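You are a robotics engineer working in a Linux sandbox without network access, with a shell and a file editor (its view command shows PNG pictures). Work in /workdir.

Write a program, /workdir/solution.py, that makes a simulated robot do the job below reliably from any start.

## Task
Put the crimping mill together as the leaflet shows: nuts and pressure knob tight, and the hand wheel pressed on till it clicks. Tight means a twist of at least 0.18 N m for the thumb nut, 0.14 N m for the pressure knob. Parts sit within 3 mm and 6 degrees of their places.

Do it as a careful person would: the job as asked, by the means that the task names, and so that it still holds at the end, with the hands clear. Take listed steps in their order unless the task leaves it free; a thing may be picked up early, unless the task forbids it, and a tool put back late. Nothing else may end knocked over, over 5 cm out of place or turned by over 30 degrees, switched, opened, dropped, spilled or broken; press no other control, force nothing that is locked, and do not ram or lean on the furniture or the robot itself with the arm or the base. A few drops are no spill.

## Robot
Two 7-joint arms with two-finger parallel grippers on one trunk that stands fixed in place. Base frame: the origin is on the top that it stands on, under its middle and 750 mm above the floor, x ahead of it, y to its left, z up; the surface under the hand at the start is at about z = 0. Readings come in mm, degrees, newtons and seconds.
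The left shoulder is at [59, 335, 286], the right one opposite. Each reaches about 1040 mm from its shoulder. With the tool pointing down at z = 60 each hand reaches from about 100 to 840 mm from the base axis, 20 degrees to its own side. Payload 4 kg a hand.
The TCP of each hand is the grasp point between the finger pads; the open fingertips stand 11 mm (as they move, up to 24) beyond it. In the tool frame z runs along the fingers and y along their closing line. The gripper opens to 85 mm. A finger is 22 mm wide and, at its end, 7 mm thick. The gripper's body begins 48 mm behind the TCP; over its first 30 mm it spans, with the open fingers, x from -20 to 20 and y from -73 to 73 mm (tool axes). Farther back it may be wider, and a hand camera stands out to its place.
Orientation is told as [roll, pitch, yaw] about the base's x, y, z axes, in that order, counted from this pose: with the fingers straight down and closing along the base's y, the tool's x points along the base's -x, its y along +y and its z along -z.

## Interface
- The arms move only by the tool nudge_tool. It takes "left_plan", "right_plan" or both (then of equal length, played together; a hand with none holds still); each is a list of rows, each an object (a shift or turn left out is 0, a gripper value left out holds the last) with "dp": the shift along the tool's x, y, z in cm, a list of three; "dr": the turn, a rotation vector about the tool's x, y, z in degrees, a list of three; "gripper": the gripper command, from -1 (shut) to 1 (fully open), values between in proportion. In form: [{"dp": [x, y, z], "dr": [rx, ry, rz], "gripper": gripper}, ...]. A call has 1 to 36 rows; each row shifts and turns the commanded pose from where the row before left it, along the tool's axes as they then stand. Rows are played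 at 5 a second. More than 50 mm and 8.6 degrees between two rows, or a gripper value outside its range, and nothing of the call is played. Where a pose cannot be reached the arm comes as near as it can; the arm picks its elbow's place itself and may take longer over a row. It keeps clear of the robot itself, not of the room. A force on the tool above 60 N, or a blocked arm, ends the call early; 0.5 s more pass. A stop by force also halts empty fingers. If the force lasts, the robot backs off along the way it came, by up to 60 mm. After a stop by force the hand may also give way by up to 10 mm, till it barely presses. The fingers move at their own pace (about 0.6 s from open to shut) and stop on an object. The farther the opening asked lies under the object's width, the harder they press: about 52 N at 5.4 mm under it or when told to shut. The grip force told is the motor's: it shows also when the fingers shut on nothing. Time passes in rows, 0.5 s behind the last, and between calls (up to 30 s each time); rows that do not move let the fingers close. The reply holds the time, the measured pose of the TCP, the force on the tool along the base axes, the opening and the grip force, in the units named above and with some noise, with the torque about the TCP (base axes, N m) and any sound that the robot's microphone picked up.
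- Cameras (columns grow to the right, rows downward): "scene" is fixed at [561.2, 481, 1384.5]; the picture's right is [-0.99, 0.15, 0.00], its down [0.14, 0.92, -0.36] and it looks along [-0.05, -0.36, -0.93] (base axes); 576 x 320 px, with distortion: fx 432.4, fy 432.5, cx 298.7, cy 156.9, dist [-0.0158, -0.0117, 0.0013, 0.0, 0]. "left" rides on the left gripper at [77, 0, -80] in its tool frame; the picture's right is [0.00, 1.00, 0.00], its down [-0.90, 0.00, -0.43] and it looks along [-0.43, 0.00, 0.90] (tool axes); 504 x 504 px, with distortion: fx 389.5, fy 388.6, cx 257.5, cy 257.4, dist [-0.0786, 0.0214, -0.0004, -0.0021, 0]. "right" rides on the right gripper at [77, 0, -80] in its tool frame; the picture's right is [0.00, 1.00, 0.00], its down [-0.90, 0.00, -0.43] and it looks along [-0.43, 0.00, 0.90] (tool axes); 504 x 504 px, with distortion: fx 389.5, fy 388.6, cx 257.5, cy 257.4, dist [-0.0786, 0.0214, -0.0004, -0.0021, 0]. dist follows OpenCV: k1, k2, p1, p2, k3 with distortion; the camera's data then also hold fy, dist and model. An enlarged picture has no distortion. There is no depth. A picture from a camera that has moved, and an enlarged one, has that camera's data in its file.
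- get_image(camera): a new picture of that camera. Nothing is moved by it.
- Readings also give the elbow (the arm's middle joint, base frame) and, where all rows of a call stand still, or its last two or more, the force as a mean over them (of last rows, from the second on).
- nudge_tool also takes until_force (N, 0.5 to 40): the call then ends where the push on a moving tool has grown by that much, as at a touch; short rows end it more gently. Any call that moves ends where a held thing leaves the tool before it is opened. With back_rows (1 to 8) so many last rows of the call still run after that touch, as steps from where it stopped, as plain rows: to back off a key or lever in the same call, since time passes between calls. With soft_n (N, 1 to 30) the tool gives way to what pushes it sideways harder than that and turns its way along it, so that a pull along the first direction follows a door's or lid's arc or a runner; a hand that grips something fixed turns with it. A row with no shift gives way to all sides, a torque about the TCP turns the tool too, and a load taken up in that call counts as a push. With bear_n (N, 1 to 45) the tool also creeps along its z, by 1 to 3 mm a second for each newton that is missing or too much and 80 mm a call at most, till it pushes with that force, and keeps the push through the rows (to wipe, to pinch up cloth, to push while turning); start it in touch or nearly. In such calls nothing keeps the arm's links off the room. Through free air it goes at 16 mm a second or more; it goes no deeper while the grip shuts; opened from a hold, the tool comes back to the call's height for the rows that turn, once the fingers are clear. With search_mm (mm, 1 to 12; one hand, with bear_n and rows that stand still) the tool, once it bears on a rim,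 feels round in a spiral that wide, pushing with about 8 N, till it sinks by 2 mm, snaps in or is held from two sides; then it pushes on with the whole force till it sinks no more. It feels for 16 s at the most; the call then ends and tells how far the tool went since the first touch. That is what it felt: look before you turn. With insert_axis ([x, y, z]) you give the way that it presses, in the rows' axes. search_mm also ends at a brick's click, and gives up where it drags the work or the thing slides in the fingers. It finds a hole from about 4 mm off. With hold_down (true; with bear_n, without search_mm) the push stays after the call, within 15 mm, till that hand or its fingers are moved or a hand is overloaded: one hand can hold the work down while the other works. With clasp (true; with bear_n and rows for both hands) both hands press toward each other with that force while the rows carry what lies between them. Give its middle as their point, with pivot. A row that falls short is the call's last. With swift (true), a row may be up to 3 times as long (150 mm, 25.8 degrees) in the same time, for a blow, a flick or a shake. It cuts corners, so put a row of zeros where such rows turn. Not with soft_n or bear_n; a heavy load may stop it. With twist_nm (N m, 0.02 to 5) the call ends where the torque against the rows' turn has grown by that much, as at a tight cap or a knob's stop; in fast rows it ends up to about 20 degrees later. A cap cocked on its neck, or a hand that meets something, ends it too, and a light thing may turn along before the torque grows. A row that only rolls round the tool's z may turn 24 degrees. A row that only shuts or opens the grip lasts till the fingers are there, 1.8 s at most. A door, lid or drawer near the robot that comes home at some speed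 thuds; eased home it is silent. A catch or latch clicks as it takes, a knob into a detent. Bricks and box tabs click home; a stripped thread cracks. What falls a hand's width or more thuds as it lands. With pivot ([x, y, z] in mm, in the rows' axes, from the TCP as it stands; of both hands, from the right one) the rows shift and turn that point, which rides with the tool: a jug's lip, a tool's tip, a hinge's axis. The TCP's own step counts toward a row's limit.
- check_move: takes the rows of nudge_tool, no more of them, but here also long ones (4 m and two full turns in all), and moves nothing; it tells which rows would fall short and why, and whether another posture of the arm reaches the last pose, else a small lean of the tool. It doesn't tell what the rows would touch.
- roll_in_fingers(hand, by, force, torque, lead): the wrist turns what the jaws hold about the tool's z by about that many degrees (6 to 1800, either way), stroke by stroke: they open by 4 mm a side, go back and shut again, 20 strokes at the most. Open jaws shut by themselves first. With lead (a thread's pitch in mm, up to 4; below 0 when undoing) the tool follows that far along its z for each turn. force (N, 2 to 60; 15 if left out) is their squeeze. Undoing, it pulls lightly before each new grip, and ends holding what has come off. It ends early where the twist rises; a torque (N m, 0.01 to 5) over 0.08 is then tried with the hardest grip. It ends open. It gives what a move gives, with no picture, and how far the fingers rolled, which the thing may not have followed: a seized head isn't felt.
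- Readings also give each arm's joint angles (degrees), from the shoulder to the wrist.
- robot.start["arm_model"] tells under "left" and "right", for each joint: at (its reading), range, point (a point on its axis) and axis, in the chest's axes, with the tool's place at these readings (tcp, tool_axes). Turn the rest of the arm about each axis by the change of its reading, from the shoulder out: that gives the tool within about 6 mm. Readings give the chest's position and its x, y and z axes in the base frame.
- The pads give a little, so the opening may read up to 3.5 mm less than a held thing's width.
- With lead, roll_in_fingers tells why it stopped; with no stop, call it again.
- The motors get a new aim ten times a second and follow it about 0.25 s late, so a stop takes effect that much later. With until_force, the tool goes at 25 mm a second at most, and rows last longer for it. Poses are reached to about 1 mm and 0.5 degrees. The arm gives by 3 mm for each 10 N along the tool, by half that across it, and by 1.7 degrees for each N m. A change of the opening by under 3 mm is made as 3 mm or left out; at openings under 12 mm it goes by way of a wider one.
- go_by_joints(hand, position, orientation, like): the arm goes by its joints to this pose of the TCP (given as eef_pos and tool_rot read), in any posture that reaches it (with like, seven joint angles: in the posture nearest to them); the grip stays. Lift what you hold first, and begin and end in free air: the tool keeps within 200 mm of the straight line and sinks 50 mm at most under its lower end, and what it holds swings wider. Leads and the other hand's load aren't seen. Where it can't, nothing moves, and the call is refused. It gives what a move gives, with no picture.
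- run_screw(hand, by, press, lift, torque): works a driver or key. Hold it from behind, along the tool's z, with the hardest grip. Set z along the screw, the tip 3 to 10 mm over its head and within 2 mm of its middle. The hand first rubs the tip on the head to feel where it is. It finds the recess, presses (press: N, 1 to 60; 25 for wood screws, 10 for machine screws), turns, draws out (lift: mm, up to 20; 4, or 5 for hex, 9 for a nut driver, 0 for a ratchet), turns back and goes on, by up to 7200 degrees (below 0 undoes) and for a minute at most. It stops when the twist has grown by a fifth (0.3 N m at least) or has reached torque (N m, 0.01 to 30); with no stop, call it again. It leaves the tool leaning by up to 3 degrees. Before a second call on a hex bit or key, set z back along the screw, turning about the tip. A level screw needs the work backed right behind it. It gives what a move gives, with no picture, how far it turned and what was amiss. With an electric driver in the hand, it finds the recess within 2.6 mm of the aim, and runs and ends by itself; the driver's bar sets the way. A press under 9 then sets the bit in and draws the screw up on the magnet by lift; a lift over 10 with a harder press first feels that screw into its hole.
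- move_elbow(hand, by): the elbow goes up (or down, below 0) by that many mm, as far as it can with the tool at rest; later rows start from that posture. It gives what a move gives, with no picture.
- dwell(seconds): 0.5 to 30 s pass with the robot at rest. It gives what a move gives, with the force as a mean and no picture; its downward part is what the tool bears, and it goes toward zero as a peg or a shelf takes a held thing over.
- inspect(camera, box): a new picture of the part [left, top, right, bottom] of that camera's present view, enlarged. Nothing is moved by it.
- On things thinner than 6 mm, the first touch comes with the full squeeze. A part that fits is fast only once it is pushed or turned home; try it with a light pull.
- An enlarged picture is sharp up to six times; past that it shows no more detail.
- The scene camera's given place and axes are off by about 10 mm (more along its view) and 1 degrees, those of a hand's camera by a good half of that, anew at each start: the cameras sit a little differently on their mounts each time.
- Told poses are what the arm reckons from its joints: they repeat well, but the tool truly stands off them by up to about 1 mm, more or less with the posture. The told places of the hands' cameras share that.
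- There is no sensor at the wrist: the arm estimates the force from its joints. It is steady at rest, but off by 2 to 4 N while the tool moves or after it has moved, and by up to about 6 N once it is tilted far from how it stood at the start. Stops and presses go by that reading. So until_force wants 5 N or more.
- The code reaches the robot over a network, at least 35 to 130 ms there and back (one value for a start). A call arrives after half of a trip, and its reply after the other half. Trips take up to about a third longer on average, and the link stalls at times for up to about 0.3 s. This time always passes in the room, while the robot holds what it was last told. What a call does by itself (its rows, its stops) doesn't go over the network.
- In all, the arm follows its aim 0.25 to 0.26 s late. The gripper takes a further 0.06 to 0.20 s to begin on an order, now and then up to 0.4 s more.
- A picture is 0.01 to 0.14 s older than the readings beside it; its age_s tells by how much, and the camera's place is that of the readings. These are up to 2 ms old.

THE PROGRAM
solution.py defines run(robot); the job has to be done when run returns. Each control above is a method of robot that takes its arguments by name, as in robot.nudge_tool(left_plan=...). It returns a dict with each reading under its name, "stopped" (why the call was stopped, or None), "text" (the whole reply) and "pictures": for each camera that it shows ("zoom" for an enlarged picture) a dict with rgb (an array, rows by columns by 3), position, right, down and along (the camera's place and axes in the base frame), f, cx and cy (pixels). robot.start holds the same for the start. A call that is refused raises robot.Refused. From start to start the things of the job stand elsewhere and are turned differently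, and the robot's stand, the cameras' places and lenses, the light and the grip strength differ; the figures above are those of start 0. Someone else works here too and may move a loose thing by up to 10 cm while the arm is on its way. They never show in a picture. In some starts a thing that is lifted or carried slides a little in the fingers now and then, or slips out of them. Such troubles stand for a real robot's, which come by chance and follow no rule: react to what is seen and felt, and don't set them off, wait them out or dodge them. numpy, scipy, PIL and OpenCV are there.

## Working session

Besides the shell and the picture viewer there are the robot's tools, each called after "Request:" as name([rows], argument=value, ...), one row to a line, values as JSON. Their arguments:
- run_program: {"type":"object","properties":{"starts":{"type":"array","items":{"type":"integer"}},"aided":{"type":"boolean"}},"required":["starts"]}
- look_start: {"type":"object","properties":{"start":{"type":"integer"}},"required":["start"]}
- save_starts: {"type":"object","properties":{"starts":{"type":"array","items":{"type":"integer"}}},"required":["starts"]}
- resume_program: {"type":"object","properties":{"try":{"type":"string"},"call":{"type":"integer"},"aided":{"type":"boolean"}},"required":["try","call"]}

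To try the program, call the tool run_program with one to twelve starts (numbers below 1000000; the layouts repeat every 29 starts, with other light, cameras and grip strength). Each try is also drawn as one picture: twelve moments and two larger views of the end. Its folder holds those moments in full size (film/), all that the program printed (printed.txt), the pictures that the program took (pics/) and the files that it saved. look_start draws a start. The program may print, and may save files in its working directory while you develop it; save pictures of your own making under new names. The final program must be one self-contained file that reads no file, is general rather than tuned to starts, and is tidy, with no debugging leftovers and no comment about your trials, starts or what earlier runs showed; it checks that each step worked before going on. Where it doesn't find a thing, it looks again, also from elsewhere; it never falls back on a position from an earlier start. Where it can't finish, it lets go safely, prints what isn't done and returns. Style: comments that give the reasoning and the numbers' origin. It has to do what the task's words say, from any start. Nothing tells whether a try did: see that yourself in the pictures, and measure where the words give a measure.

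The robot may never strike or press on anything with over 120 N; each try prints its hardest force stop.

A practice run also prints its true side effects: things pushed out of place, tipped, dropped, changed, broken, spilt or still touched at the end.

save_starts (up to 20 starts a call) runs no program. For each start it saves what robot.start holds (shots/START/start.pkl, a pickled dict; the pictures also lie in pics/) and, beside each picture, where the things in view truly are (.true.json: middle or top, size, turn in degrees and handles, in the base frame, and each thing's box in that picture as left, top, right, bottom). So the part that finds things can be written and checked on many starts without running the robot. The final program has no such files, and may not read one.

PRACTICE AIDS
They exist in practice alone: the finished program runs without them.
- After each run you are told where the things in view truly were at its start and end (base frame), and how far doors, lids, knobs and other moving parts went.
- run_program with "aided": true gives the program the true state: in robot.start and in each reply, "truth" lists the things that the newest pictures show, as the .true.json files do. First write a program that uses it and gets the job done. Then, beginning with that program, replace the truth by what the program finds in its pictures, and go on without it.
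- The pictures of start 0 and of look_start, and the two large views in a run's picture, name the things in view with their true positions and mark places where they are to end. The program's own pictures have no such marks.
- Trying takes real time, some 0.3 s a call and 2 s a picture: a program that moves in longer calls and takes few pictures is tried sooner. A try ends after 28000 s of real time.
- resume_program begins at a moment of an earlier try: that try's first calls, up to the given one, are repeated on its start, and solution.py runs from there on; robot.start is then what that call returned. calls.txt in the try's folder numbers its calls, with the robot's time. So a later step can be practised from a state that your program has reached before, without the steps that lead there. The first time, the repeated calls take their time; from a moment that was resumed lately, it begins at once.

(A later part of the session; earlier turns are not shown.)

```bash
cd /workdir/dev; cat m5_find.py; cat m9_run.py
```

```text
# ---------------------------------------------------------------- searching pictures
def between(value, low, high, slack):
    """1 from low to high, falling to 0 within the slack."""
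    return np.clip(1 + np.minimum(value - low, high - value) / slack, 0, 1)


def likeness(view, rgb, colour):
    """How well pixels of a view fit a colour, 0 to 1."""
    hue, chroma, light = cv2.split(cv2.cvtColor(rgb.astype(np.float32) / view.white, cv2.COLOR_RGB2HSV))
    hues, chromas, lights = COLOURS[colour]
    fits = between(chroma, *chromas, 0.1) * between(light, *lights, 0.12)
    return fits * between(wrap(hue - np.mean(hues)), -np.ptp(hues) / 2, np.ptp(hues) / 2, 8) if hues else fits


# Hue in degrees, saturation and brightness, as measured in pictures that were scaled to make the table white.
COLOURS = {"crimson": ((332, 350), (0.33, 0.9), (0.2, 2)), "red": ((357, 372), (0.4, 1), (0.3, 2)),
           "brass": ((36, 56), (0.5, 1), (0.15, 2)), "teal": ((175, 195), (0.18, 0.5), (0.4, 2)),
           "blue": ((200, 225), (0.3, 1), (0.1, 2)), "black": (None, (0, 0.3), (0, 0.48)),
           "pale": (None, (0, 0.08), (0.72, 2)), "steel": (None, (0, 0.12), (0.4, 2)),
           "grey": ((200, 260), (0.04, 0.15), (0.55, 0.88))}
DIRECTIONS = 12   # into so many directions the edges are sorted


class Chart:
    """A view redrawn on a level plane: a layer of edges for each direction, and one for each of some colours."""

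    def __init__(self, view, centre, half, height, cell, colours, others):
        self.eye, self.height, self.cell = view.camera[:3, 3], height, cell
        self.corner, size = np.array(centre[:2]) - half, int(2 * half / cell) + 1
        x, y = self.corner[:, None, None] + cell * np.mgrid[:size, :size]
        pixels = view.project(np.dstack([x, y, np.full(x.shape, height)])).astype(np.float32)
        coarse = cell * view.scale_at((*centre[:2], height))
        level = int(np.clip(np.log2(coarse * 1.1), 0, 3))
        flat = cv2.remap(view.level(level), pixels, None, cv2.INTER_LINEAR, borderMode=cv2.BORDER_REPLICATE)
        along_x, along_y = (cv2.Sobel(flat, -1, *order, scale=1 / 8) for order in ((0, 1), (1, 0)))
        doubled = ((along_x + 1j * along_y) ** 2).sum(2)
        strength, across = np.sqrt(np.abs(doubled)).astype(np.float32), np.angle(doubled) / 2
        step = np.dstack([np.sin(across), np.cos(across)]).astype(np.float32)
        grid = np.dstack(np.mgrid[:size, :size][::-1]).astype(np.float32)
        crest = np.all([strength >= 0.9 * cv2.remap(strength, grid + side * step, None, cv2.INTER_LINEAR) for side in SIDES], 0)
        inside = ((pixels > 2) & (pixels < view.size - 2)).all(2)
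        sure = np.sqrt(np.clip((strength - FAINT) / (PLAIN - FAINT), 0, 1)) * crest * inside
        layers = []
        for direction in np.arange(DIRECTIONS) * np.pi / DIRECTIONS:
            edges = (sure * np.maximum(np.cos(2 * (across - direction)), 0) ** 3).astype(np.float32)
            layers.append(np.maximum(edges, 0.7 * cv2.dilate(edges, np.ones((3, 3)))))
        rgb = cv2.remap(view.rgb, pixels, None, cv2.INTER_LINEAR)
        free = inside * cv2.remap(view.uncovered(others), pixels, None, cv2.INTER_NEAREST)
        self.layer_of = {colour: DIRECTIONS + n for n, colour in enumerate(colours)}
        self.layers = (255 * np.array(layers + [likeness(view, rgb, colour) * free for colour in colours])).astype(np.uint8)

    def cells(self, points):
        """Where points of the room show on the chart, in cells."""
        on_plane = self.eye + (points - self.eye) * (self.height - self.eye[2]) / (points[:, 2:] - self.eye[2])
        return (on_plane[:, :2] - self.corner) / self.cell

    def tinted_near(self, place, cells):
        low, high = (np.clip((place - self.corner) / self.cell + side * cells, 0, None).astype(int) for side in SIDES)
        return (self.layers[DIRECTIONS:, low[0]:high[0], low[1]:high[1]] > 128).sum((1, 2)).min() > 20

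    def scores(self, kind, pose, reach):
        """How well a thing matches at each shift of up to reach cells from the pose."""
        eye = carry(inverse(pose), self.eye)
        points, tangents, _ = kind.shape.sketch(eye)
        cells = self.cells(carry(pose, points))
        along = self.cells(carry(pose, points + tangents)) - cells
        directions = np.rint(np.arctan2(along[:, 0], -along[:, 1]) * DIRECTIONS / np.pi).astype(int) % DIRECTIONS
        windows = np.lib.stride_tricks.sliding_window_view(self.layers, (2 * reach + 1,) * 2, axis=(1, 2))

        def mean(layers, cells):
            x, y = np.clip(np.rint(cells).astype(int) - reach, 0, windows.shape[1] - 1).T
            return windows[layers, x, y].sum(0, np.uint16) / (255 * len(cells))

        tints = [mean(self.layer_of[colour], self.cells(carry(pose, patch))) for colour, patch in kind.patches(eye)]
        return mean(directions, cells) * np.prod(0.2 + 0.8 * np.array(tints), axis=0) ** (1 / len(tints))


def search(view, kind, rests, centre, reach, count=1, allowed=None, others=()):
    """The best poses of a thing whose middle lies within reach mm of the centre: [(score, pose)].

    rests are the ways that it may lie, as poses over the origin; each is tried at all headings.
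    """
    if not rests:
        return []
    cell = max(1.0, kind.radius / 40)
    height = np.mean([carry(rest, kind.middle)[2] for rest in rests])
    chart = Chart(view, centre, reach + 1.8 * kind.radius + 10, height, cell, {kind.colour, *["black"] * any(kind.black)}, others)
    # A template holds only as far as the parallax of the thing's height stays within a cell or two.
    span = min(reach, 2 * cell * (chart.eye[2] - height) / max(height, 15))
    steps = np.linspace(-1, 1, 2 * int(np.ceil(reach / span)) + 1)[1::2] * reach
    span = int(np.ceil(reach / len(steps) / cell))
    found = []
    for x, y in itertools.product(centre[0] + steps, centre[1] + steps):
        if not chart.tinted_near((x, y), span + kind.radius / cell):
            continue
        for rest in rests:
            period = kind.period(rest)
            for yaw in np.linspace(0, period, max(1, int(np.radians(period) * kind.radius / (2.5 * cell))), endpoint=False):
                pose = shift(x, y, 0) @ turn(EZ, yaw) @ rest
                if allowed and not allowed(pose):
                    continue
                scores = chart.scores(kind, pose, span)
                best = np.unravel_index(scores.argmax(), scores.shape)
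                found.append((scores[best], shift(*(np.array(best) - span) * cell, 0) @ pose))
    kept = []
    for score, pose in sorted(found, key=lambda entry: -entry[0]):
        if all(kind.unlike(pose, other) for _, other in kept):
            kept.append((score, pose))
            if len(kept) == count:
                break
    return kept


def recognise(views, kind, rests, centre, reach, spread, allowed=None, others=()):
    """The best Fit of a large thing near the centre, from the two likeliest poses in the first view."""
    return max((settle(kind.shape, pose, views, max(3, kind.radius / 20), spread, others)
                for _, pose in search(views[0], kind, rests, centre, reach, 2, allowed, others)),
               key=lambda fit: fit.support, default=Fit(shift(*centre[:2], 0)))


def merit(fit, kind, views, others, whole=True):
    """How surely a fit shows this kind of thing, 0 to 1: by its edges, its colours, and whether it is in view as a whole."""
    tints, in_view = {}, []
    for view in views:
        for colour, patch in kind.patches(carry(inverse(fit.pose), view.camera[:3, 3])):
            points = carry(fit.pose, patch)
            seen = view.shows(points, others)
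            in_view += list(seen)
            if seen.any():
                x, y = view.project(points[seen]).astype(int).T
                tints.setdefault(colour, []).extend(likeness(view, view.rgb[y, x][None], colour)[0])
    tint = min((np.mean(shares) for shares in tints.values()), default=0)
    return fit.support * min(1.0, 0.4 + tint) * min(1.0, 0.4 + np.mean(in_view) + (not whole))


def read_part(views, kind, place, floor, others, known=()):
    """How a part lies that shows within 8 mm of the place, on a floor of this height: (merit, pose).

    known are further poses that it may have.
    """
    resting = [shift(0, 0, floor) @ rest for rest in kind.rests] + kind.stored
    # A small part may lie tipped on a tray's rim, by up to 30 degrees.
    tipped = [kind.laid(turn(turn(EZ, way)[:3, 0], 24) @ rest, 4) for rest in kind.rests for way in range(0, 360, 45)
              if kind.radius < 25]
    found = [(0.0, None)]
    for view in views:
        likely = search(view, kind, resting, place, 8, 3, None, others)
        likely += search(view, kind, resting[:1], place, 8, 1, None, others)
        level = [(start, (4, 4, 0.7, 0.7, 0.7, 6), 1.0) for _, start in likely]
        likely = likely[:2] + search(view, kind, tipped, place, 8, 3, None, others)
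        free = [(start, (4, 4, 4, 6, 6, 6), 0.95) for start in (*known, *(pose for _, pose in likely))]
        for start, spread, odds in level + free:
            prior = information_about(inverse(start) @ shift(carry(start, kind.middle)), spread)
            fit = fit_edges(kind.shape, start, views, max(3, kind.radius / 20), prior, others)
            # An underside has fewer edges to miss, so it needs better support to be believed.
            found.append((merit(fit, kind, views, others) * odds * (1 if kind.tilt(fit.pose) < 37 else 0.92), fit.pose))
    return max(found, key=lambda entry: entry[0])


def likely_places(views, kind, centre, reach, others):
    """Up to three places within reach mm of the centre where the views seem to show such a part."""
    rests = [shift(0, 0, 3) @ rest for rest in kind.rests] + kind.stored
    found = []
    for view in views:
        starts = []
        for _, pose in search(view, kind, rests, centre, reach, 40, None, others):
            if len(starts) < 6 and all(np.linalg.norm(pose[:3, 3] - other[:3, 3]) > 15 for other in starts):
                starts.append(pose)
        fits = [fit_edges(kind.shape, start, views, max(3, kind.radius / 20), (4, 4, 4, 6, 6, 6), others) for start in starts]
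        found += [(merit(fit, kind, views, others), carry(fit.pose, kind.middle)) for fit in fits]
    places = []
    for _, middle in sorted(found, key=lambda entry: -entry[0]):
        if len(places) < 3 and all(np.linalg.norm(middle - place) > 10 for place in places):
            places.append(middle)
    return places


def marks_in(views):
    """The places in the room of the marks that both views show."""
    found = [cv2.SIFT_create(contrastThreshold=0.02).detectAndCompute(cv2.cvtColor(view.rgb, cv2.COLOR_RGB2GRAY), None)
             for view in views]
    pairs = cv2.BFMatcher(crossCheck=True).match(found[0][1], found[1][1]) if all(len(marks) for marks, _ in found) else []
    if not pairs:
        return np.zeros((0, 3))
    a = unit(views[0].ray([found[0][0][pair.queryIdx].pt for pair in pairs]))
    b = unit(views[1].ray([found[1][0][pair.trainIdx].pt for pair in pairs]))
    base, square = views[1].camera[:3, 3] - views[0].camera[:3, 3], np.cross(a, b)
    points = views[0].camera[:3, 3] + a * (dot(np.cross(base, b), square) / (dot(square, square) + 1e-9))[:, None]
    return points[np.abs(unit(square) @ base) < 3]


def leaflet_in(views):
    """The leaflet's pose from the printed marks that lie in a plane of its lean, or None if they are too few."""
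    points = marks_in(views)
    points = points[(points[:, 2] > 8) & (points[:, 2] < TALLEST)]
    most, best = 25, None
    for yaw in range(360):
        local = carry(turn(EZ, -yaw), points)
        foot = local[:, 1] - local[:, 2] / np.tan(np.radians(LEAFLET_LEAN))
        agree = np.abs(foot - foot[:, None]) < 4
        if agree.sum(1).max(initial=0) > most:
            on = agree[agree.sum(1).argmax()]
            most, best = on.sum(), turn(EZ, yaw) @ shift(np.percentile(local[on, 0], (1, 99)).mean(), foot[on].mean(), 0)
    return best


def run(robot):
    job = Job(robot)
    for step in (job.assemble, job.withdraw):
        try:
            step()
        except (Trouble, ArithmeticError, ValueError, cv2.error) as trouble:
            print(f"Stopped: {trouble}.")
    missing = [kind.name for kind in PARTS for _ in job.free_seats(kind)]
    print(f"Not fitted: {', '.join(missing)}." if missing else "The mill is put together.")
```

```bash
cd /workdir/dev; cat m6_room.py
```

```text
# ---------------------------------------------------------------- what is known of the room
SURE = 0.57     # the merit from which a part counts as seen: parts get 0.62 and more, what only looks like one 0.54
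LEVEL = [np.eye(4)]
# What lies in and round each tray. The first of them lies on the fixtures in the tray's +y half.
CONTENTS = {ROLLER_TRAY: (UPPER, LOWER, GUIDE, LOW, TOP, MIDDLE), YOKE_TRAY: (YOKE, DELIVERY, FEED, BAR, WHEEL, KNOB, NUT)}


class Room:
    """The two hands and all that they have seen."""

    def __init__(self, robot):
        self.link = Link(robot)
        self.hands = [Hand(self.link, side) for side in ("left", "right")]
        self.stand, self.frame, self.leaflet = Thing(STAND, np.eye(4)), None, None
        self.trays, self.parts = [], []
        self.last_seen = {}     # for a kind of which one went missing, where that was

    def standing(self, *without):
        """All things that no hand holds, but for these."""
        held = [hand.load for hand in self.hands]
        return [thing for thing in (self.stand, self.frame, self.leaflet, *self.trays, *self.parts)
                if thing and thing not in held and thing not in without]

    def relief(self, *without):
        return Relief(self.standing(*without), self.frame.pose[2, 3] if self.leaflet else TALLEST)

    def around(self, thing, pose=None):
        """The shapes and poses of what stands near enough to hide some of a thing."""
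        middle = carry(thing.pose if pose is None else pose, thing.kind.middle)
        near = [(other.kind.shape, other.pose) for other in self.standing(thing)
                if np.linalg.norm(other.middle - middle) < other.kind.radius + thing.kind.radius + 30]
        return near + [(hand.load.kind.shape, hand.pose @ hand.load_pose) for hand in self.hands
                       if hand.load and hand.load is not thing]

    def floor_at(self, point):
        in_tray = any((np.abs(carry(inverse(tray.pose), point)[:2]) < TRAY_HALF).all() for tray in self.trays)
        return self.frame.pose[2, 3] + TRAY_FLOOR * in_tray

    def loose(self, kind):
        return [thing for thing in self.parts if thing.kind is kind and thing.seat is None]

    def forget(self, thing):
        self.parts.remove(thing)
        self.last_seen[thing.kind] = thing.middle

    def move_frame(self, pose):
        self.frame.pose = pose
        for thing in self.parts:
            if thing.seat is not None:
                thing.pose = pose @ thing.seat

    # -------- where the hands go
    def other(self, hand):
        return self.hands[1 - self.hands.index(hand)]

    def hand_for(self, point):
        return min(self.hands, key=lambda hand: np.linalg.norm(hand.shoulder - point))

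    def make_way_for(self, hand):
        idle = self.other(hand)
        if apart(idle.pose, idle.rest)[0] > 20:
            idle.go_home(self.relief())

    def viewpoints(self, hand, point, distances):
        """Poses of the tool, within easy reach, that have the point in the middle of the picture: (poses, costs)."""
        poses = np.array([shift(point - carry(pose @ NOMINAL_MOUNT, distance * EZ)) @ pose
                          for distance in distances for pose in pointing_down(15, 30)])
        costs, relief, outline = hand.strain(poses), self.relief(), hand.outline()[::3]
        usable = [n for n in np.flatnonzero(costs < 2) if relief.lift(carry(poses[n], outline), 12) < -15]
        return poses[usable], costs[usable]

    def go_over(self, hand, point, distance, sight=-EZ, unlike=None):
        """Aims the camera at a point, as nearly along the sight as the arm allows, but from beside an unlike view."""
        self.make_way_for(hand)
        poses, costs = self.viewpoints(hand, point, (distance, distance + 50))
        if not len(poses):
            raise Trouble(f"the {hand.side} camera can't be aimed at {np.round(point)}")
        sights = (poses @ NOMINAL_MOUNT)[:, :3, 2]
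        costs = costs + 12 * (1 - sights @ unit(sight)) + 0.004 * apart_in_turn(hand.pose, poses)
        if unlike:
            costs += 8 * np.maximum(0.45 - np.linalg.norm(sights - unlike.camera[:3, 2], axis=1), 0)
        hand.travel(poses[costs.argmin()], self.relief())

    def views_over(self, place):
        """Two sharp views, 25 degrees apart, of all within 250 mm of a place on the table."""
        hand = self.hand_for(place)
        self.go_over(hand, place, 420)
        first = hand.panorama()
        self.go_over(hand, place, 420, unlike=first)
        return [first, hand.panorama()]

    # -------- the frame, and the cameras by it
    def likely_frame_places(self):
        if self.frame:
            yield self.frame.pose[:3, 3]
        for hand in self.hands:
            hand.go_home(self.relief())
        picture = self.link.call("get_image", camera="scene")["pictures"]["scene"]
        scene = View(picture["rgb"], picture["f"], (picture["cx"], picture["cy"]),
                     upright(picture["down"], picture["along"], picture["position"]))
        # The frame has to stand where both hands reach it.
        yield from (pose[:3, 3] for _, pose in search(scene, FRAME, LEVEL, (500, 0), 400, 3))
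        yield from np.array(list(itertools.product((550, 350), (0, -220, 220), (0,))), float)

    def find_frame(self):
        for place in self.likely_frame_places():
            hand = next((hand for hand in self.hands if hand.load), self.hand_for(place))
            self.go_over(hand, place, 420)
            views = [hand.look()]
            if self.frame and self.sight_frame(views):
                return
            fit = recognise(views, FRAME, LEVEL, place, 130, (10, 10, 10, 2, 2, 10))
            if fit.support > 0.4:
                self.frame = self.frame or Thing(FRAME, fit.pose)
                # The frame is the same when turned by half, but the parts on it keep their sides.
                before = self.frame.pose
                self.move_frame(min((levelled(fit.pose) @ twin for twin in FRAME.twins), key=lambda pose: apart(pose, before)[1]))
                if self.sight_frame(views):
                    return
                self.move_frame(before)
        raise Trouble("the frame isn't seen anywhere")

    def sight_frame(self, views):
        """Takes the frame's pose afresh from these pictures; False if they show that it isn't where it stood."""
        fit = settle(FRAME.shape, self.frame.pose, views, 4, (3, 3, 1, 0.1, 0.1, 2), self.around(self.frame),
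                     levelled(self.frame.pose), enough=0.6)
        if fit.support > 0.5:
            self.move_frame(fit.pose)
        return fit.support > 0.5 or fit.count < 40

    def calibrate(self, hand, distance, count):
        """Finds how the camera truly sits on the hand: seen from all sides, the frame must stand at one place."""
        self.make_way_for(hand)
        poses, costs = self.viewpoints(hand, self.frame.middle, (distance,))
        steep = (poses @ NOMINAL_MOUNT)[:, 2, 2] < -0.65
        poses, costs, chosen = poses[steep], costs[steep], []
        if len(poses) < count:
            raise Trouble(f"the {hand.side} camera can't be brought over the frame")
        for _ in range(count):      # each one as unlike the others as can be, in its turn and in its tilt
            unlike = [0.15 * apart_in_turn(pose, poses) + 57 * np.linalg.norm(poses[:, 2, :3] - pose[2, :3], axis=1)
                      for pose in chosen]
            chosen.append(poses[np.argmax(np.min(unlike, axis=0, initial=90) - 8 * costs)])
        views = []
        for goal in sorted(chosen, key=lambda pose: hand.outward * -wrist_roll(pose, hand.forearms(wrist_of(pose)))):
            hand.travel(goal, self.relief())
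            views.append(hand.look(self.frame.middle, 270))
        for reach in (40, 10, 5):
            self.fit_mount(hand, views, reach)

    def fit_mount(self, hand, views, reach):
        """Brings the camera's mount and the frame's pose into line with views that are off by reach mm at most."""
        known = self.frame.pose
        heights = [shift(0, 0, known[2, 3] + z * reach / 3) for z in (-1, 0, 1)]
        fits = [recognise([view], FRAME, heights, known[:3, 3], reach, (10, 10, 10, 2, 2, 3),
                          lambda pose: apart(pose, known)[1] < 25) for view in views]
        good = [(view, fit) for view, fit in zip(views, fits) if fit.support > max(0.4, 0.7 * max(f.support for f in fits))]
        if len(good) < 3:
            raise Trouble(f"the {hand.side} camera shows the frame in only {len(good)} pictures")
        # Beside what the picture leaves open, the arm's told pose is off by about 0.3 mm and 0.1 degrees.
        weights = [np.linalg.cholesky(np.linalg.inv(np.linalg.inv(fit.information) + np.diag([0.09] * 3 + [0.01] * 3))).T
                   for _, fit in good]
        sights = [(view.told, inverse(view.camera) @ fit.pose) for view, fit in good]

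        def misses(x):
            mount, back = small_move(x[:6]), inverse(known @ small_move(x[6:]))
            each = [weight @ twist_of(back @ told @ mount @ seen) for weight, (told, seen) in zip(weights, sights)]
            return np.concatenate([*each, x[:6] / (6, 6, 6, 0.6, 0.6, 0.6)])

        found = least_squares(misses, np.r_[twist_of(hand.mount), np.zeros(6)], loss="soft_l1", f_scale=2).x
        hand.mount = small_move(found[:6])
        self.move_frame(levelled(known @ small_move(found[6:])))
        for view in views:
            view.camera = view.told @ hand.mount

    # -------- leaflet, trays and parts
    def find_leaflet(self, hand):
        """The leaflet is what the hands could knock over. It faces the frame, so it is sought from over the frame."""
        centre = self.frame.pose[:3, 3]
        for turned in (0, 55, -55, 110, -110, 180):
            way = turn(EZ, heading(-centre) + turned)[:3, 0]
            point = centre + 280 * way + 120 * EZ
            for _ in range(3):
                views = self.stereo_views(hand, point, 0.4 * way - EZ)
                pose = leaflet_in(views) if views else None
                if pose is None:
                    break
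                # Its ends are known only if all of it was in view.
                way, aimed, point = pose[:3, 1], point, carry(pose, LEAFLET.middle)
                if np.linalg.norm(point - aimed) < 70:
                    self.leaflet = Thing(LEAFLET, settle(LEAFLET.shape, pose, views, 8, (8, 3, 1, 0.2, 0.2, 1)).pose)
                    return
        raise Trouble("the leaflet isn't seen, so the hands can't go down safely")

    def stereo_views(self, hand, point, sight):
        """Two views of a point, from places 90 mm apart with the camera turned alike; none if it is out of reach."""
        if not len(self.viewpoints(hand, point, (520, 570))[0]):
            return []
        self.go_over(hand, point, 520, sight)
        first = hand.panorama()
        beside = np.array([shift(90 * turn(EZ, way)[:3, 0]) @ hand.aim for way in range(0, 360, 45)])
        hand.travel(beside[np.argmin(hand.strain(beside) + np.abs((beside - hand.aim)[:, :3, 3] @ sight) / 40)], self.relief())
        return [first, hand.panorama()]

    def find_trays(self):
        """Looks all round the frame, first to its two sides along the leaflet, and lists what lies in each tray."""
        for way in (0, 180, 315, 225, 270):
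            place = self.frame.pose[:3, 3] + 300 * (self.leaflet.pose @ turn(EZ, way))[:3, 0]
            if len(self.trays) == 2 or any(np.linalg.norm(tray.middle - place) < 200 for tray in self.trays):
                continue
            hand, spread = self.hand_for(place), (10, 10, 2, 0.3, 0.3, 5)
            self.go_over(hand, place, 420)
            fit = recognise([hand.look()], BARE_TRAY, LEVEL, place, 130, spread)
            if fit.support > 0.4:
                views = self.views_over(fit.pose[:3, 3])
                fit = recognise(views, BARE_TRAY, LEVEL, fit.pose[:3, 3], 40, spread)
                if fit.support > 0.6:
                    self.list_contents(Thing(BARE_TRAY, levelled(fit.pose)), views)

    def list_contents(self, tray, views):
        self.trays.append(tray)
        for kind, (first, *others) in CONTENTS.items():
            found = self.pick_out(views, first, tray.middle)
            if found:
                tray.kind = kind
                tray.pose = tray.pose @ turn(EZ, 180 * (carry(inverse(tray.pose), found[0].middle)[1] < 0))
                for other in others:
                    self.pick_out(views, other, tray.middle)
                return

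    def pick_out(self, views, kind, centre):
        """Adds the missing parts of a kind that the views show within 250 mm of the centre, and returns them."""
        others = [(thing.kind.shape, thing.pose) for thing in self.standing(*self.trays)]
        missing, found = len(kind.seats) - sum(thing.kind is kind for thing in self.parts), []
        places = likely_places(views, kind, centre, 250, others) if missing else []
        for score, pose in sorted((read_part(views, kind, place, self.floor_at(place), others) for place in places),
                                  key=lambda entry: -entry[0]):
            if score > SURE and len(found) < missing and all(
                    np.linalg.norm(carry(pose, kind.middle) - thing.middle) > min(kind.radius, thing.kind.radius, 20)
                    for thing in self.parts):
                found.append(Thing(kind, pose))
                self.parts.append(found[-1])
        return found

    def seek(self, kind):
        """Looks for a missing part: where it was last seen, in the trays, round the frame, and then farther out."""
        trays = [tray.middle for tray in sorted(self.trays, key=lambda tray: kind not in CONTENTS.get(tray.kind, ()))]
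        centres = [*trays[:1], self.frame.pose[:3, 3], *trays[1:]]
        ring = [centre + 260 * turn(EZ, way)[:3, 0] for centre in centres for way in range(0, 360, 60)]
        looked = []
        for place in (*self.last_seen.get(kind, np.zeros(0)).reshape(-1, 3) * (1, 1, 0), *centres, *ring):
            if all(np.linalg.norm(place - other) > 120 for other in looked) and len(
                    self.viewpoints(self.hand_for(place), place, (420, 470))[0]):
                looked.append(place)
                if self.pick_out(self.views_over(place), kind, place):
                    return
        raise Trouble(f"no {kind.name} is seen anywhere")

    def survey(self):
        self.find_frame()
        hand = self.hand_for(self.frame.middle)
        if not self.leaflet:
            self.calibrate(hand, 400, 4)
            self.find_leaflet(hand)
        for hand in (hand, self.other(hand)):
            self.calibrate(hand, 280, 6)
        self.find_trays()
```

```bash
cd /workdir/dev; cat m7_job.py
```

```text
# ---------------------------------------------------------------- the job
HOVER = 5.0     # mm before a part would engage, where it is lined up by sight
EASY = 6.0      # a plan that costs more has a shallow grip or a joint near its end, so a way round is weighed too
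DETOUR = 3.0    # what it costs to set a part down and take it afresh


class Impasse(Trouble):
    """A trouble that beginning the step afresh would only make worse."""


class Job(Room):
    # -------- planning
    def free_seats(self, kind):
        taken = [thing.seat[:3, 3] for thing in self.parts if thing.kind is kind and thing.seat is not None]
        return [seat for seat in kind.seats if all(np.linalg.norm(seat[:3, 3] - place) > 10 for place in taken)]

    def seat_targets(self, kind, frame):
        return [(frame @ seat @ twin, seat @ twin) for seat in self.free_seats(kind) for twin in kind.twins]

    def spot_targets(self, kind, relief):
        """Poses for a part to rest in at three roomy places. Between the things that stand on it, there is table."""
        feet = np.vstack([carry(thing.pose, thing.kind.shape.skin) for thing in (self.frame, self.leaflet, *self.trays)])
        free = np.zeros(Relief.SIZE, np.uint8)
        cv2.fillConvexPoly(free, cv2.convexHull(Relief.cells(feet[feet[:, 2] < 20])[:, ::-1].astype(np.int32)), 1)
        free &= relief.grown[0] < self.frame.pose[2, 3] + TRAY_FLOOR + 2.5
        room = cv2.distanceTransform(free, cv2.DIST_L2, 3)[::5, ::5]
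        places = (5 * np.argwhere(room > kind.radius + 4) + Relief.CORNER).astype(float)
        worth = np.minimum(room[room > kind.radius + 4], kind.radius + 45) - np.linalg.norm(places - self.frame.middle[:2], axis=1) / 8
        spots = []
        for place in places[np.argsort(-worth)]:
            if len(spots) < 3 and all(np.linalg.norm(place - spot) > 100 for spot in spots):
                spots.append(place)
        return [(shift(*spot, self.floor_at((*spot, 0))) @ turn(EZ, yaw) @ rest, None)
                for spot in spots for rest in kind.rests for yaw in range(0, max(180, kind.period(rest)), 30)]

    def direct_plan(self, kind, pose, relief):
        hands = {hand: np.linalg.norm(hand.pose[:2, 3] - pose[:2, 3]) / 600
                 + (self.holding_pose(hand, self.frame.pose)[0] if kind is WHEEL else 0) for hand in self.hands}
        return cheapest(plans_for(kind, pose, grips_on(kind, pose, relief), self.seat_targets(kind, self.frame.pose), hands, relief))

    def plan(self, thing):
        """How to bring a part to its seat, or else to a place from where that is easier; None if there is no way."""
        kind, relief = thing.kind, self.relief(thing)
        best = self.direct_plan(kind, thing.pose, relief)
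        # What could roll away or topple is set down only if nothing else will do.
        if best and (best.cost < EASY + 4 * thing.set_down or kind.round_about is not None and kind is not NUT):
            return best
        grips, hands = grips_on(kind, thing.pose, relief), {hand: DETOUR for hand in self.hands}
        ways = [cheapest(plans_for(kind, thing.pose, grips, [target], hands, relief)) for target in self.spot_targets(kind, relief)]
        for plan in sorted(filter(None, ways), key=lambda plan: plan.cost):
            if best and plan.cost > best.cost:
                break
            sequel = self.direct_plan(kind, plan.target, relief)
            # With no way on from there, the part must at least come nearer to upright, or once lie more freely.
            if sequel or kind.tilt(plan.target) < kind.tilt(thing.pose) + (-20 if thing.set_down else 20):
                plan.cost += sequel.cost if sequel else 20 + kind.tilt(plan.target) / 10
                best = plan if not best or plan.cost < best.cost else best
        return best

    def holding_pose(self, pressing_hand, frame):
        """Where the other hand holds the mill down, on the yoke's far end, while this one presses on the wheel.

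        Returns (cost, pose). The wheel's hand leans outward by about 30 degrees to be clear of the yoke.
        """
        holder = self.other(pressing_hand)
        pressing = pressing_hand.links(frame @ WHEEL.seats[0] @ turn(EY, 30) @ FINGERS_DOWN)
        poses = frame @ shift(-55, -12, 101) @ pointing_down(12, 24) @ shift(0, 0, -finger_tip(0))
        along = poses[:, :3, :3].transpose(0, 2, 1) @ frame[:3, 0]
        gaps = np.array([np.linalg.norm(holder.links(pose)[:, None] - pressing, axis=2).min() for pose in poses])
        # Best with the camera and the lean away from the other hand, and the fingers' wide side along the yoke.
        costs = (holder.strain(poses) + beyond(-gaps, -240, -135) + 0.04 * tilt_of(poses) - 3 * along[:, 2]
                 + 0.5 * (1 + along[:, 0]) + beyond(np.abs(along[:, 1]), 0.2, 0.7))
        return costs.min(), poses[costs.argmin()]

    def choose_front(self):
        """The frame is the same from both ends, so the wheel is given the end where it is easier to press on."""
        wheel = self.find(WHEEL)[0]

        def cost(frame):
            mill = [Thing(kind, frame @ seat) for kind in (YOKE, NUT, KNOB) for seat in kind.seats]
            relief = Relief([self.stand, self.leaflet, self.frame, *self.trays, *mill], frame[2, 3])
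            hands = {hand: self.holding_pose(hand, frame)[0] for hand in self.hands}
            plan = cheapest(plans_for(WHEEL, wheel.pose, grips_on(WHEEL, wheel.pose, relief),
                                      self.seat_targets(WHEEL, frame), hands, relief))
            return plan.cost if plan else 100 + min(hands.values())

        self.move_frame(min((self.frame.pose @ twin for twin in FRAME.twins), key=cost))

    # -------- taking
    def find(self, kind):
        if not self.loose(kind):
            self.seek(kind)
        return self.loose(kind)

    def close_views(self, thing, plan):
        """Two close views of a part; with a plan, the second is from where the fingers will come down."""
        field = 2 * thing.kind.radius + 40
        if not plan:
            hand = self.hand_for(thing.middle)
            self.go_over(hand, thing.middle, 220)
            first = hand.look(thing.middle, field)
            self.go_over(hand, thing.middle, 220, unlike=first)
            return [first, hand.look(thing.middle, field)]
        hand, relief, views = plan.hand, self.relief(), []
        self.make_way_for(hand)
        ready = shift(0, 0, 45) @ thing.pose @ plan.grip
        # With the tool 60 mm back the camera is right over the part, which gives 25 degrees between the two sights.
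        sides = [shift(0, 0, 10) @ ready @ shift(x, y, 0) for x, y in ((-60, 0), (-30, 50), (-30, -50), (50, 0))]
        for pose in (next((pose for pose in sides if np.isfinite(hand.strain(pose))), ready), ready):
            hand.travel(shift(0, 0, max(0, relief.lift(carry(pose, hand.outline()), 12) + 12)) @ pose, relief)
            views.append(hand.look(thing.middle, field))
        return views

    def examine(self, thing, plan):
        """Takes a part's pose afresh, and returns the plan that suits it then."""
        for _ in range(3):
            score, pose = read_part(self.close_views(thing, plan), thing.kind, thing.middle, self.floor_at(thing.middle),
                                    self.around(thing), [thing.pose])
            if score < SURE - 0.07:
                self.forget(thing)
                raise Trouble(f"the {thing.kind.name} isn't seen where it lay")
            thing.pose, looked = pose, plan and plan.hand
            plan = self.plan(thing)
            if plan and plan.hand is looked:
                return plan
        raise Trouble(f"no grip is found for the {thing.kind.name}")

    def close_on(self, hand, thing, faces, grip):
        """Grips a part, and returns the pose that the fingers came down from."""
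        goal = thing.pose @ grip
        above = shift(unit(EZ - goal[2, 1] * goal[:3, 1]) * (2 * min(thing.kind.radius, 15) + 10)) @ goal
        hand.open_to(faces.width + APPROACH_SLACK)
        hand.travel(above, self.relief())
        if hand.glide(goal, 5, until_force=8):
            hand.glide(above)
            raise Trouble(f"the fingers met something on their way down to the {thing.kind.name}")
        hand.open_to(0)
        width = hand.opening
        if not -4.5 < width - faces.width < 2:
            hand.open_to(max(width, faces.width) + APPROACH_SLACK)
            hand.glide(above)
            raise Trouble(f"the fingers shut to {width:.1f} mm on the {thing.kind.name}, which is {faces.width} mm wide")
        # The pads centre the part and square it with themselves.
        held = inverse(hand.pose) @ thing.pose
        axes = held @ faces.axes
        held = turned_about(held, swing(axes[:3, 1], np.sign(axes[1, 1]) * EY), axes[:3, 3])
        hand.load, hand.faces = thing, faces
        hand.taken = hand.load_pose = shift(0, -axes[1, 3], 0) @ held
        return above

    def check_hold(self, hand):
        if hand.opening < hand.faces.width - 5:
            thing, hand.load = hand.load, None
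            thing.pose = hand.pose @ hand.load_pose
            self.forget(thing)
            raise Trouble(f"the {thing.kind.name} has left the fingers")

    def sight_load(self, hand):
        """Takes afresh how the part sits in the fingers. Returns the views, or None if they don't show the part."""
        self.check_hold(hand)
        thing, shape = hand.load, hand.load.kind.shape
        views = [hand.look(carry(hand.pose @ hand.load_pose, shape.middle), 2 * shape.radius + 25), hand.look()]
        tool, pads = views[0].tool, inverse(hand.taken)
        pads[:3, 3] = hand.faces.axes[:3, 3]
        others, expected = self.around(thing, tool @ hand.load_pose), tool @ hand.taken
        # The pads leave it free only to slide and turn between them, and it does so only now and then.
        firm = information_about(pads, (0.4, 0.3, 0.6, 0.5, 1.0, 0.5))
        slid = information_about(pads, (1.5, 0.3, 5.0, 0.5, 10.0, 0.5))
        best = fit_edges(shape, tool @ hand.load_pose, views, 3, firm, others, expected)
        slides = itertools.product((0, 3, 6), (0, -8, 8, -18, 18)) if best.support < 0.75 else [(0, 0)]
        starts = [shift(0, 0, -down) @ expected @ pads @ turn(EY, angle) @ inverse(pads) for down, angle in slides]
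        other = max((fit_edges(shape, start, views, 3, slid, others, expected) for start in starts), key=lambda fit: fit.support)
        if other.support > max(best.support + 0.08, 0.45):
            best, hand.taken = other, inverse(tool) @ other.pose
        if best.support < 0.4:
            return None
        hand.load_pose = inverse(tool) @ best.pose
        return views

    # -------- letting go
    def lift_clear(self, hand):
        """Rises till the fingers have room to open fully."""
        lift = self.relief().lift(carry(hand.aim, hand_shape(85).skin), 4) + 10
        if lift > 0:
            hand.glide(shift(0, 0, max(lift, 30)) @ hand.aim, 10)
        hand.open_to(85)

    def let_go(self, hand):
        thing, hand.load = hand.load, None
        thing.pose = hand.pose @ hand.load_pose
        hand.open_to(max(hand.opening, hand.faces.width + RELEASE_SLACK))
        self.lift_clear(hand)

    def set_down(self, hand, target):
        hand.travel(shift(0, 0, 25) @ target @ inverse(hand.load_pose), self.relief())
        self.sight_load(hand)
        goal = target @ inverse(hand.load_pose)
        hand.follow(steps_between(hand.aim, shift(0, 0, 15) @ goal, 8) + steps_between(
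            shift(0, 0, 15) @ goal, shift(0, 0, -2) @ goal, 3), until_force=6)
        self.let_go(hand)

    def put_back(self, hand):
        """Sets the load down where it was taken, or at a free place if that was on the frame."""
        thing = hand.load
        targets = [thing.pose]
        if np.linalg.norm(thing.middle - self.frame.middle) < FRAME.radius:
            targets = [pose for pose, _ in self.spot_targets(thing.kind, self.relief())] or targets
        tools = np.array(targets) @ inverse(hand.load_pose)
        self.set_down(hand, targets[np.argmin(hand.strain(tools) + 0.1 * tilt_of(tools))])

    # -------- seating
    def tool_for(self, hand, seat, short):
        """The tool's pose that holds its load so many mm short of the seat."""
        return self.frame.pose @ shift(hand.load.kind.way * short) @ seat @ inverse(hand.load_pose)

    def line_up(self, hand, seat):
        """Brings the load before its seat and corrects by sight, with the load and the frame in the same pictures."""
        kind, near = hand.load.kind, False
        for _ in range(6):
            if not near:
                hand.travel(self.tool_for(hand, seat, kind.entry + HOVER + 6), self.relief())
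            views = self.sight_load(hand)
            if not views:
                raise Trouble(f"the {kind.name} isn't seen in the fingers as it was taken")
            near = self.sight_frame(views)
            if not near:
                self.find_frame()
                continue
            goal = self.tool_for(hand, seat, kind.entry + HOVER)
            distance, angle = apart(hand.pose, goal)
            if distance < 1.2 and angle < 1:
                return
            hand.glide(goal, 8)
        if not near:
            raise Trouble(f"the frame isn't seen beside the {kind.name}")

    def insert(self, hand, seat):
        """Brings the load as far into its seat as it goes freely. Where it catches, it is tried a little aside."""
        kind, way = hand.load.kind, self.frame.pose[:3, :3] @ hand.load.kind.way
        sides = [np.zeros(3)] * 2 + [0.9 * side * axis for axis in np.eye(3) if not axis @ kind.way for side in SIDES]
        for aside in sides:
            self.line_up(hand, seat)
            fingers = carry(self.tool_for(hand, seat, 0), finger_sweep(hand.faces.width, RELEASE_SLACK))
            drop = np.clip(self.relief().lift(fingers) + TIP_GAP, 0, kind.drop)
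            before, goal = (self.tool_for(hand, shift(aside) @ seat, short) for short in (kind.entry + 2, drop))
            hand.follow([before] + steps_between(before, goal, 4), until_force=8)
            # A chamfer needs a push to centre the part. The frame slides from 16 N sideways.
            for push in (10, 14, 18, None) if kind.way[2] else (10, None):
                self.check_hold(hand)
                short = (hand.pose - goal)[:3, 3] @ way
                if short < 1.2 + 1.2 * kind.tight:
                    return
                if push:
                    hand.glide(goal, 2, until_force=push)
            self.back_out(hand, seat)
        raise Trouble(f"the {kind.name} stops {short:.1f} mm short of its seat")

    def back_out(self, hand, seat):
        hand.glide(self.tool_for(hand, seat, hand.load.kind.entry + HOVER + 6), 5)

    def sight_seat(self, hand, thing, seat, allowed):
        """Whether a part that was let go at its seat sits within the allowed mm of it; its pose is taken afresh."""
        kind, views = thing.kind, []
        for _ in range(3):
            if views:
                self.go_over(hand, carry(self.frame.pose @ seat, kind.middle), 200, unlike=views[-1])
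            thing.pose = self.frame.pose @ seat
            views += [hand.look(), hand.look(thing.middle, 2 * kind.radius + 25)]
            if not self.sight_frame(views[-2:]):
                self.find_frame()
                views = [hand.look()]
            home, others = self.frame.pose @ seat, self.around(thing)
            fits = [fit_edges(kind.shape, shift(0, 0, height) @ home, views, 3, (0.7, 0.7, 3, 3, 3, 1.5), others)
                    for height in np.arange(0, kind.entry + 4, 3.5)]
            scores = [merit(fit, kind, views, others, whole=False) * (fit.count > 40) for fit in fits]
            thing.pose = fits[np.argmax(scores)].pose
            distance, angle = apart(home, thing.pose)
            if max(scores) > SURE and distance < allowed and angle < 4:
                return True
        if max(scores) < SURE - 0.07:
            self.forget(thing)
            raise Trouble(f"the {kind.name} isn't seen at its seat")
        return False

    # -------- threads and the wheel
    def take_along_axis(self, thing, seat):
        """Grips a nut or knob that stands on its thread so that the wrist can turn it; returns the hand."""
        home = self.frame.pose @ seat
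        thing.pose = shift(0, 0, thing.pose[2, 3] - home[2, 3]) @ home
        options = [(hand.strain(thing.pose @ grip) + cost + np.linalg.norm(hand.pose[:3, 3] - thing.middle) / 400, hand, faces, grip)
                   for faces, grip, cost in grips_on(thing.kind, thing.pose, self.relief(thing))
                   for hand in self.hands if hand.can_screw(thing.pose @ grip)]
        _, hand, faces, grip = min(options, key=lambda option: option[0])
        self.make_way_for(hand)
        hand.travel(shift(0, 0, 45) @ thing.pose @ grip, self.relief())
        before = self.frame.pose
        self.sight_frame([hand.look()])
        thing.pose = self.frame.pose @ inverse(before) @ thing.pose
        self.close_on(hand, thing, faces, grip)
        return hand

    def screw_down(self, hand, seat):
        thing, kind = hand.load, hand.load.kind
        pitch, twist = kind.thread
        if not hand.can_screw(hand.pose) or np.linalg.norm(hand.load_pose[:2, 3]) > 1.2:
            self.let_go(hand)
        for _ in range(3):
            hand = hand if hand.load else self.take_along_axis(thing, seat)
            # The first half turn is made in one grip and under a light push, so that the thread takes.
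            hand.nudge([{}] * 4 + [{"dr": [0, 0, 20]}] * 8, bear_n=6, twist_nm=twist)
            for _ in range(int(kind.tight / pitch / 1.5) + 2):
                stopped = self.link.call("roll_in_fingers", hand=hand.side, by=540, force=15, torque=twist, lead=pitch)["stopped"]
                if stopped:
                    break
            hand.aim = hand.pose
            self.let_go(hand)
            if self.sight_seat(hand, thing, seat, 1.6) and "rose to the torque" in (stopped or ""):
                return
        raise Impasse(f"the {kind.name} doesn't come tight on its seat")

    def press_on(self, hand, seat):
        """Presses the wheel till it clicks. That takes more than the mill's friction, so the other hand holds it down."""
        holder, way = self.other(hand), self.frame.pose[:3, 0]
        try:
            if "snap" not in self.link.sounds:
                holder.open_to(6)
                holder.travel(self.holding_pose(hand, self.frame.pose)[1] @ shift(0, 0, -4), self.relief())
                holder.nudge([{}] * 12, bear_n=28, hold_down=True)
                for _ in range(9):      # each push adds about 5 N
                    if hand.push(-4 * way)["stopped"] or "snap" in self.link.sounds:
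                        break
                hand.ease(way)
                holder.aim = holder.pose
                holder.glide(shift(0, 0, 50) @ holder.aim, 15)
                holder.go_home(self.relief())
        finally:
            if "snap" not in self.link.sounds:
                self.back_out(hand, seat)
        if "snap" not in self.link.sounds:
            raise Trouble("the hand wheel doesn't click")
        self.let_go(hand)

    # -------- the steps
    def fit(self, kind):
        """Fits one part of this kind; on the way it may be set down, to be turned over or brought nearer."""
        for _ in range(5):
            thing, plan = min(((thing, self.plan(thing)) for thing in self.find(kind)),
                              key=lambda entry: entry[1].cost if entry[1] else np.inf)
            plan = self.examine(thing, plan)
            hand, seat = plan.hand, plan.seat
            hand.glide(self.close_on(hand, thing, plan.faces, plan.grip), 8)
            self.check_hold(hand)
            if seat is not None:
                break
            self.set_down(hand, plan.target)
            thing.set_down = True
        else:
            raise Trouble(f"the {kind.name} doesn't come to lie so that it can be fitted")
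        self.link.sounds.clear()
        self.insert(hand, seat)
        if kind.thread:
            self.screw_down(hand, seat)
        elif kind is WHEEL:
            self.press_on(hand, seat)
        else:
            self.let_go(hand)
            if not self.sight_seat(hand, thing, seat, 2.4):
                raise Trouble(f"the {kind.name} sits {apart(self.frame.pose @ seat, thing.pose)[0]:.0f} mm off its seat")
        thing.seat = seat
        self.move_frame(self.frame.pose)

    def empty_hands(self):
        for hand in self.hands:
            hand.aim = hand.pose
            if hand.load:
                with contextlib.suppress(Trouble):
                    self.check_hold(hand)
                    self.put_back(hand)
            if hand.load:
                self.let_go(hand)
            self.lift_clear(hand)

    def persist(self, step, *arguments):
        """Does a step; after a trouble the hands are emptied, the frame is looked for, and it is begun afresh."""
        for attempt in range(7):
            try:
                if attempt:
                    self.empty_hands()
                    self.find_frame()
                return step(*arguments)
            except Trouble as trouble:
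                if isinstance(trouble, Impasse) or attempt == 6:
                    raise
                print(f"Trying again: {trouble}.")

    def assemble(self):
        self.persist(self.survey)
        self.persist(self.choose_front)
        for kind in PARTS:
            while self.free_seats(kind):
                self.persist(self.fit, kind)

    def withdraw(self):
        self.empty_hands()
        for hand in self.hands:
            hand.go_home(self.relief())
```

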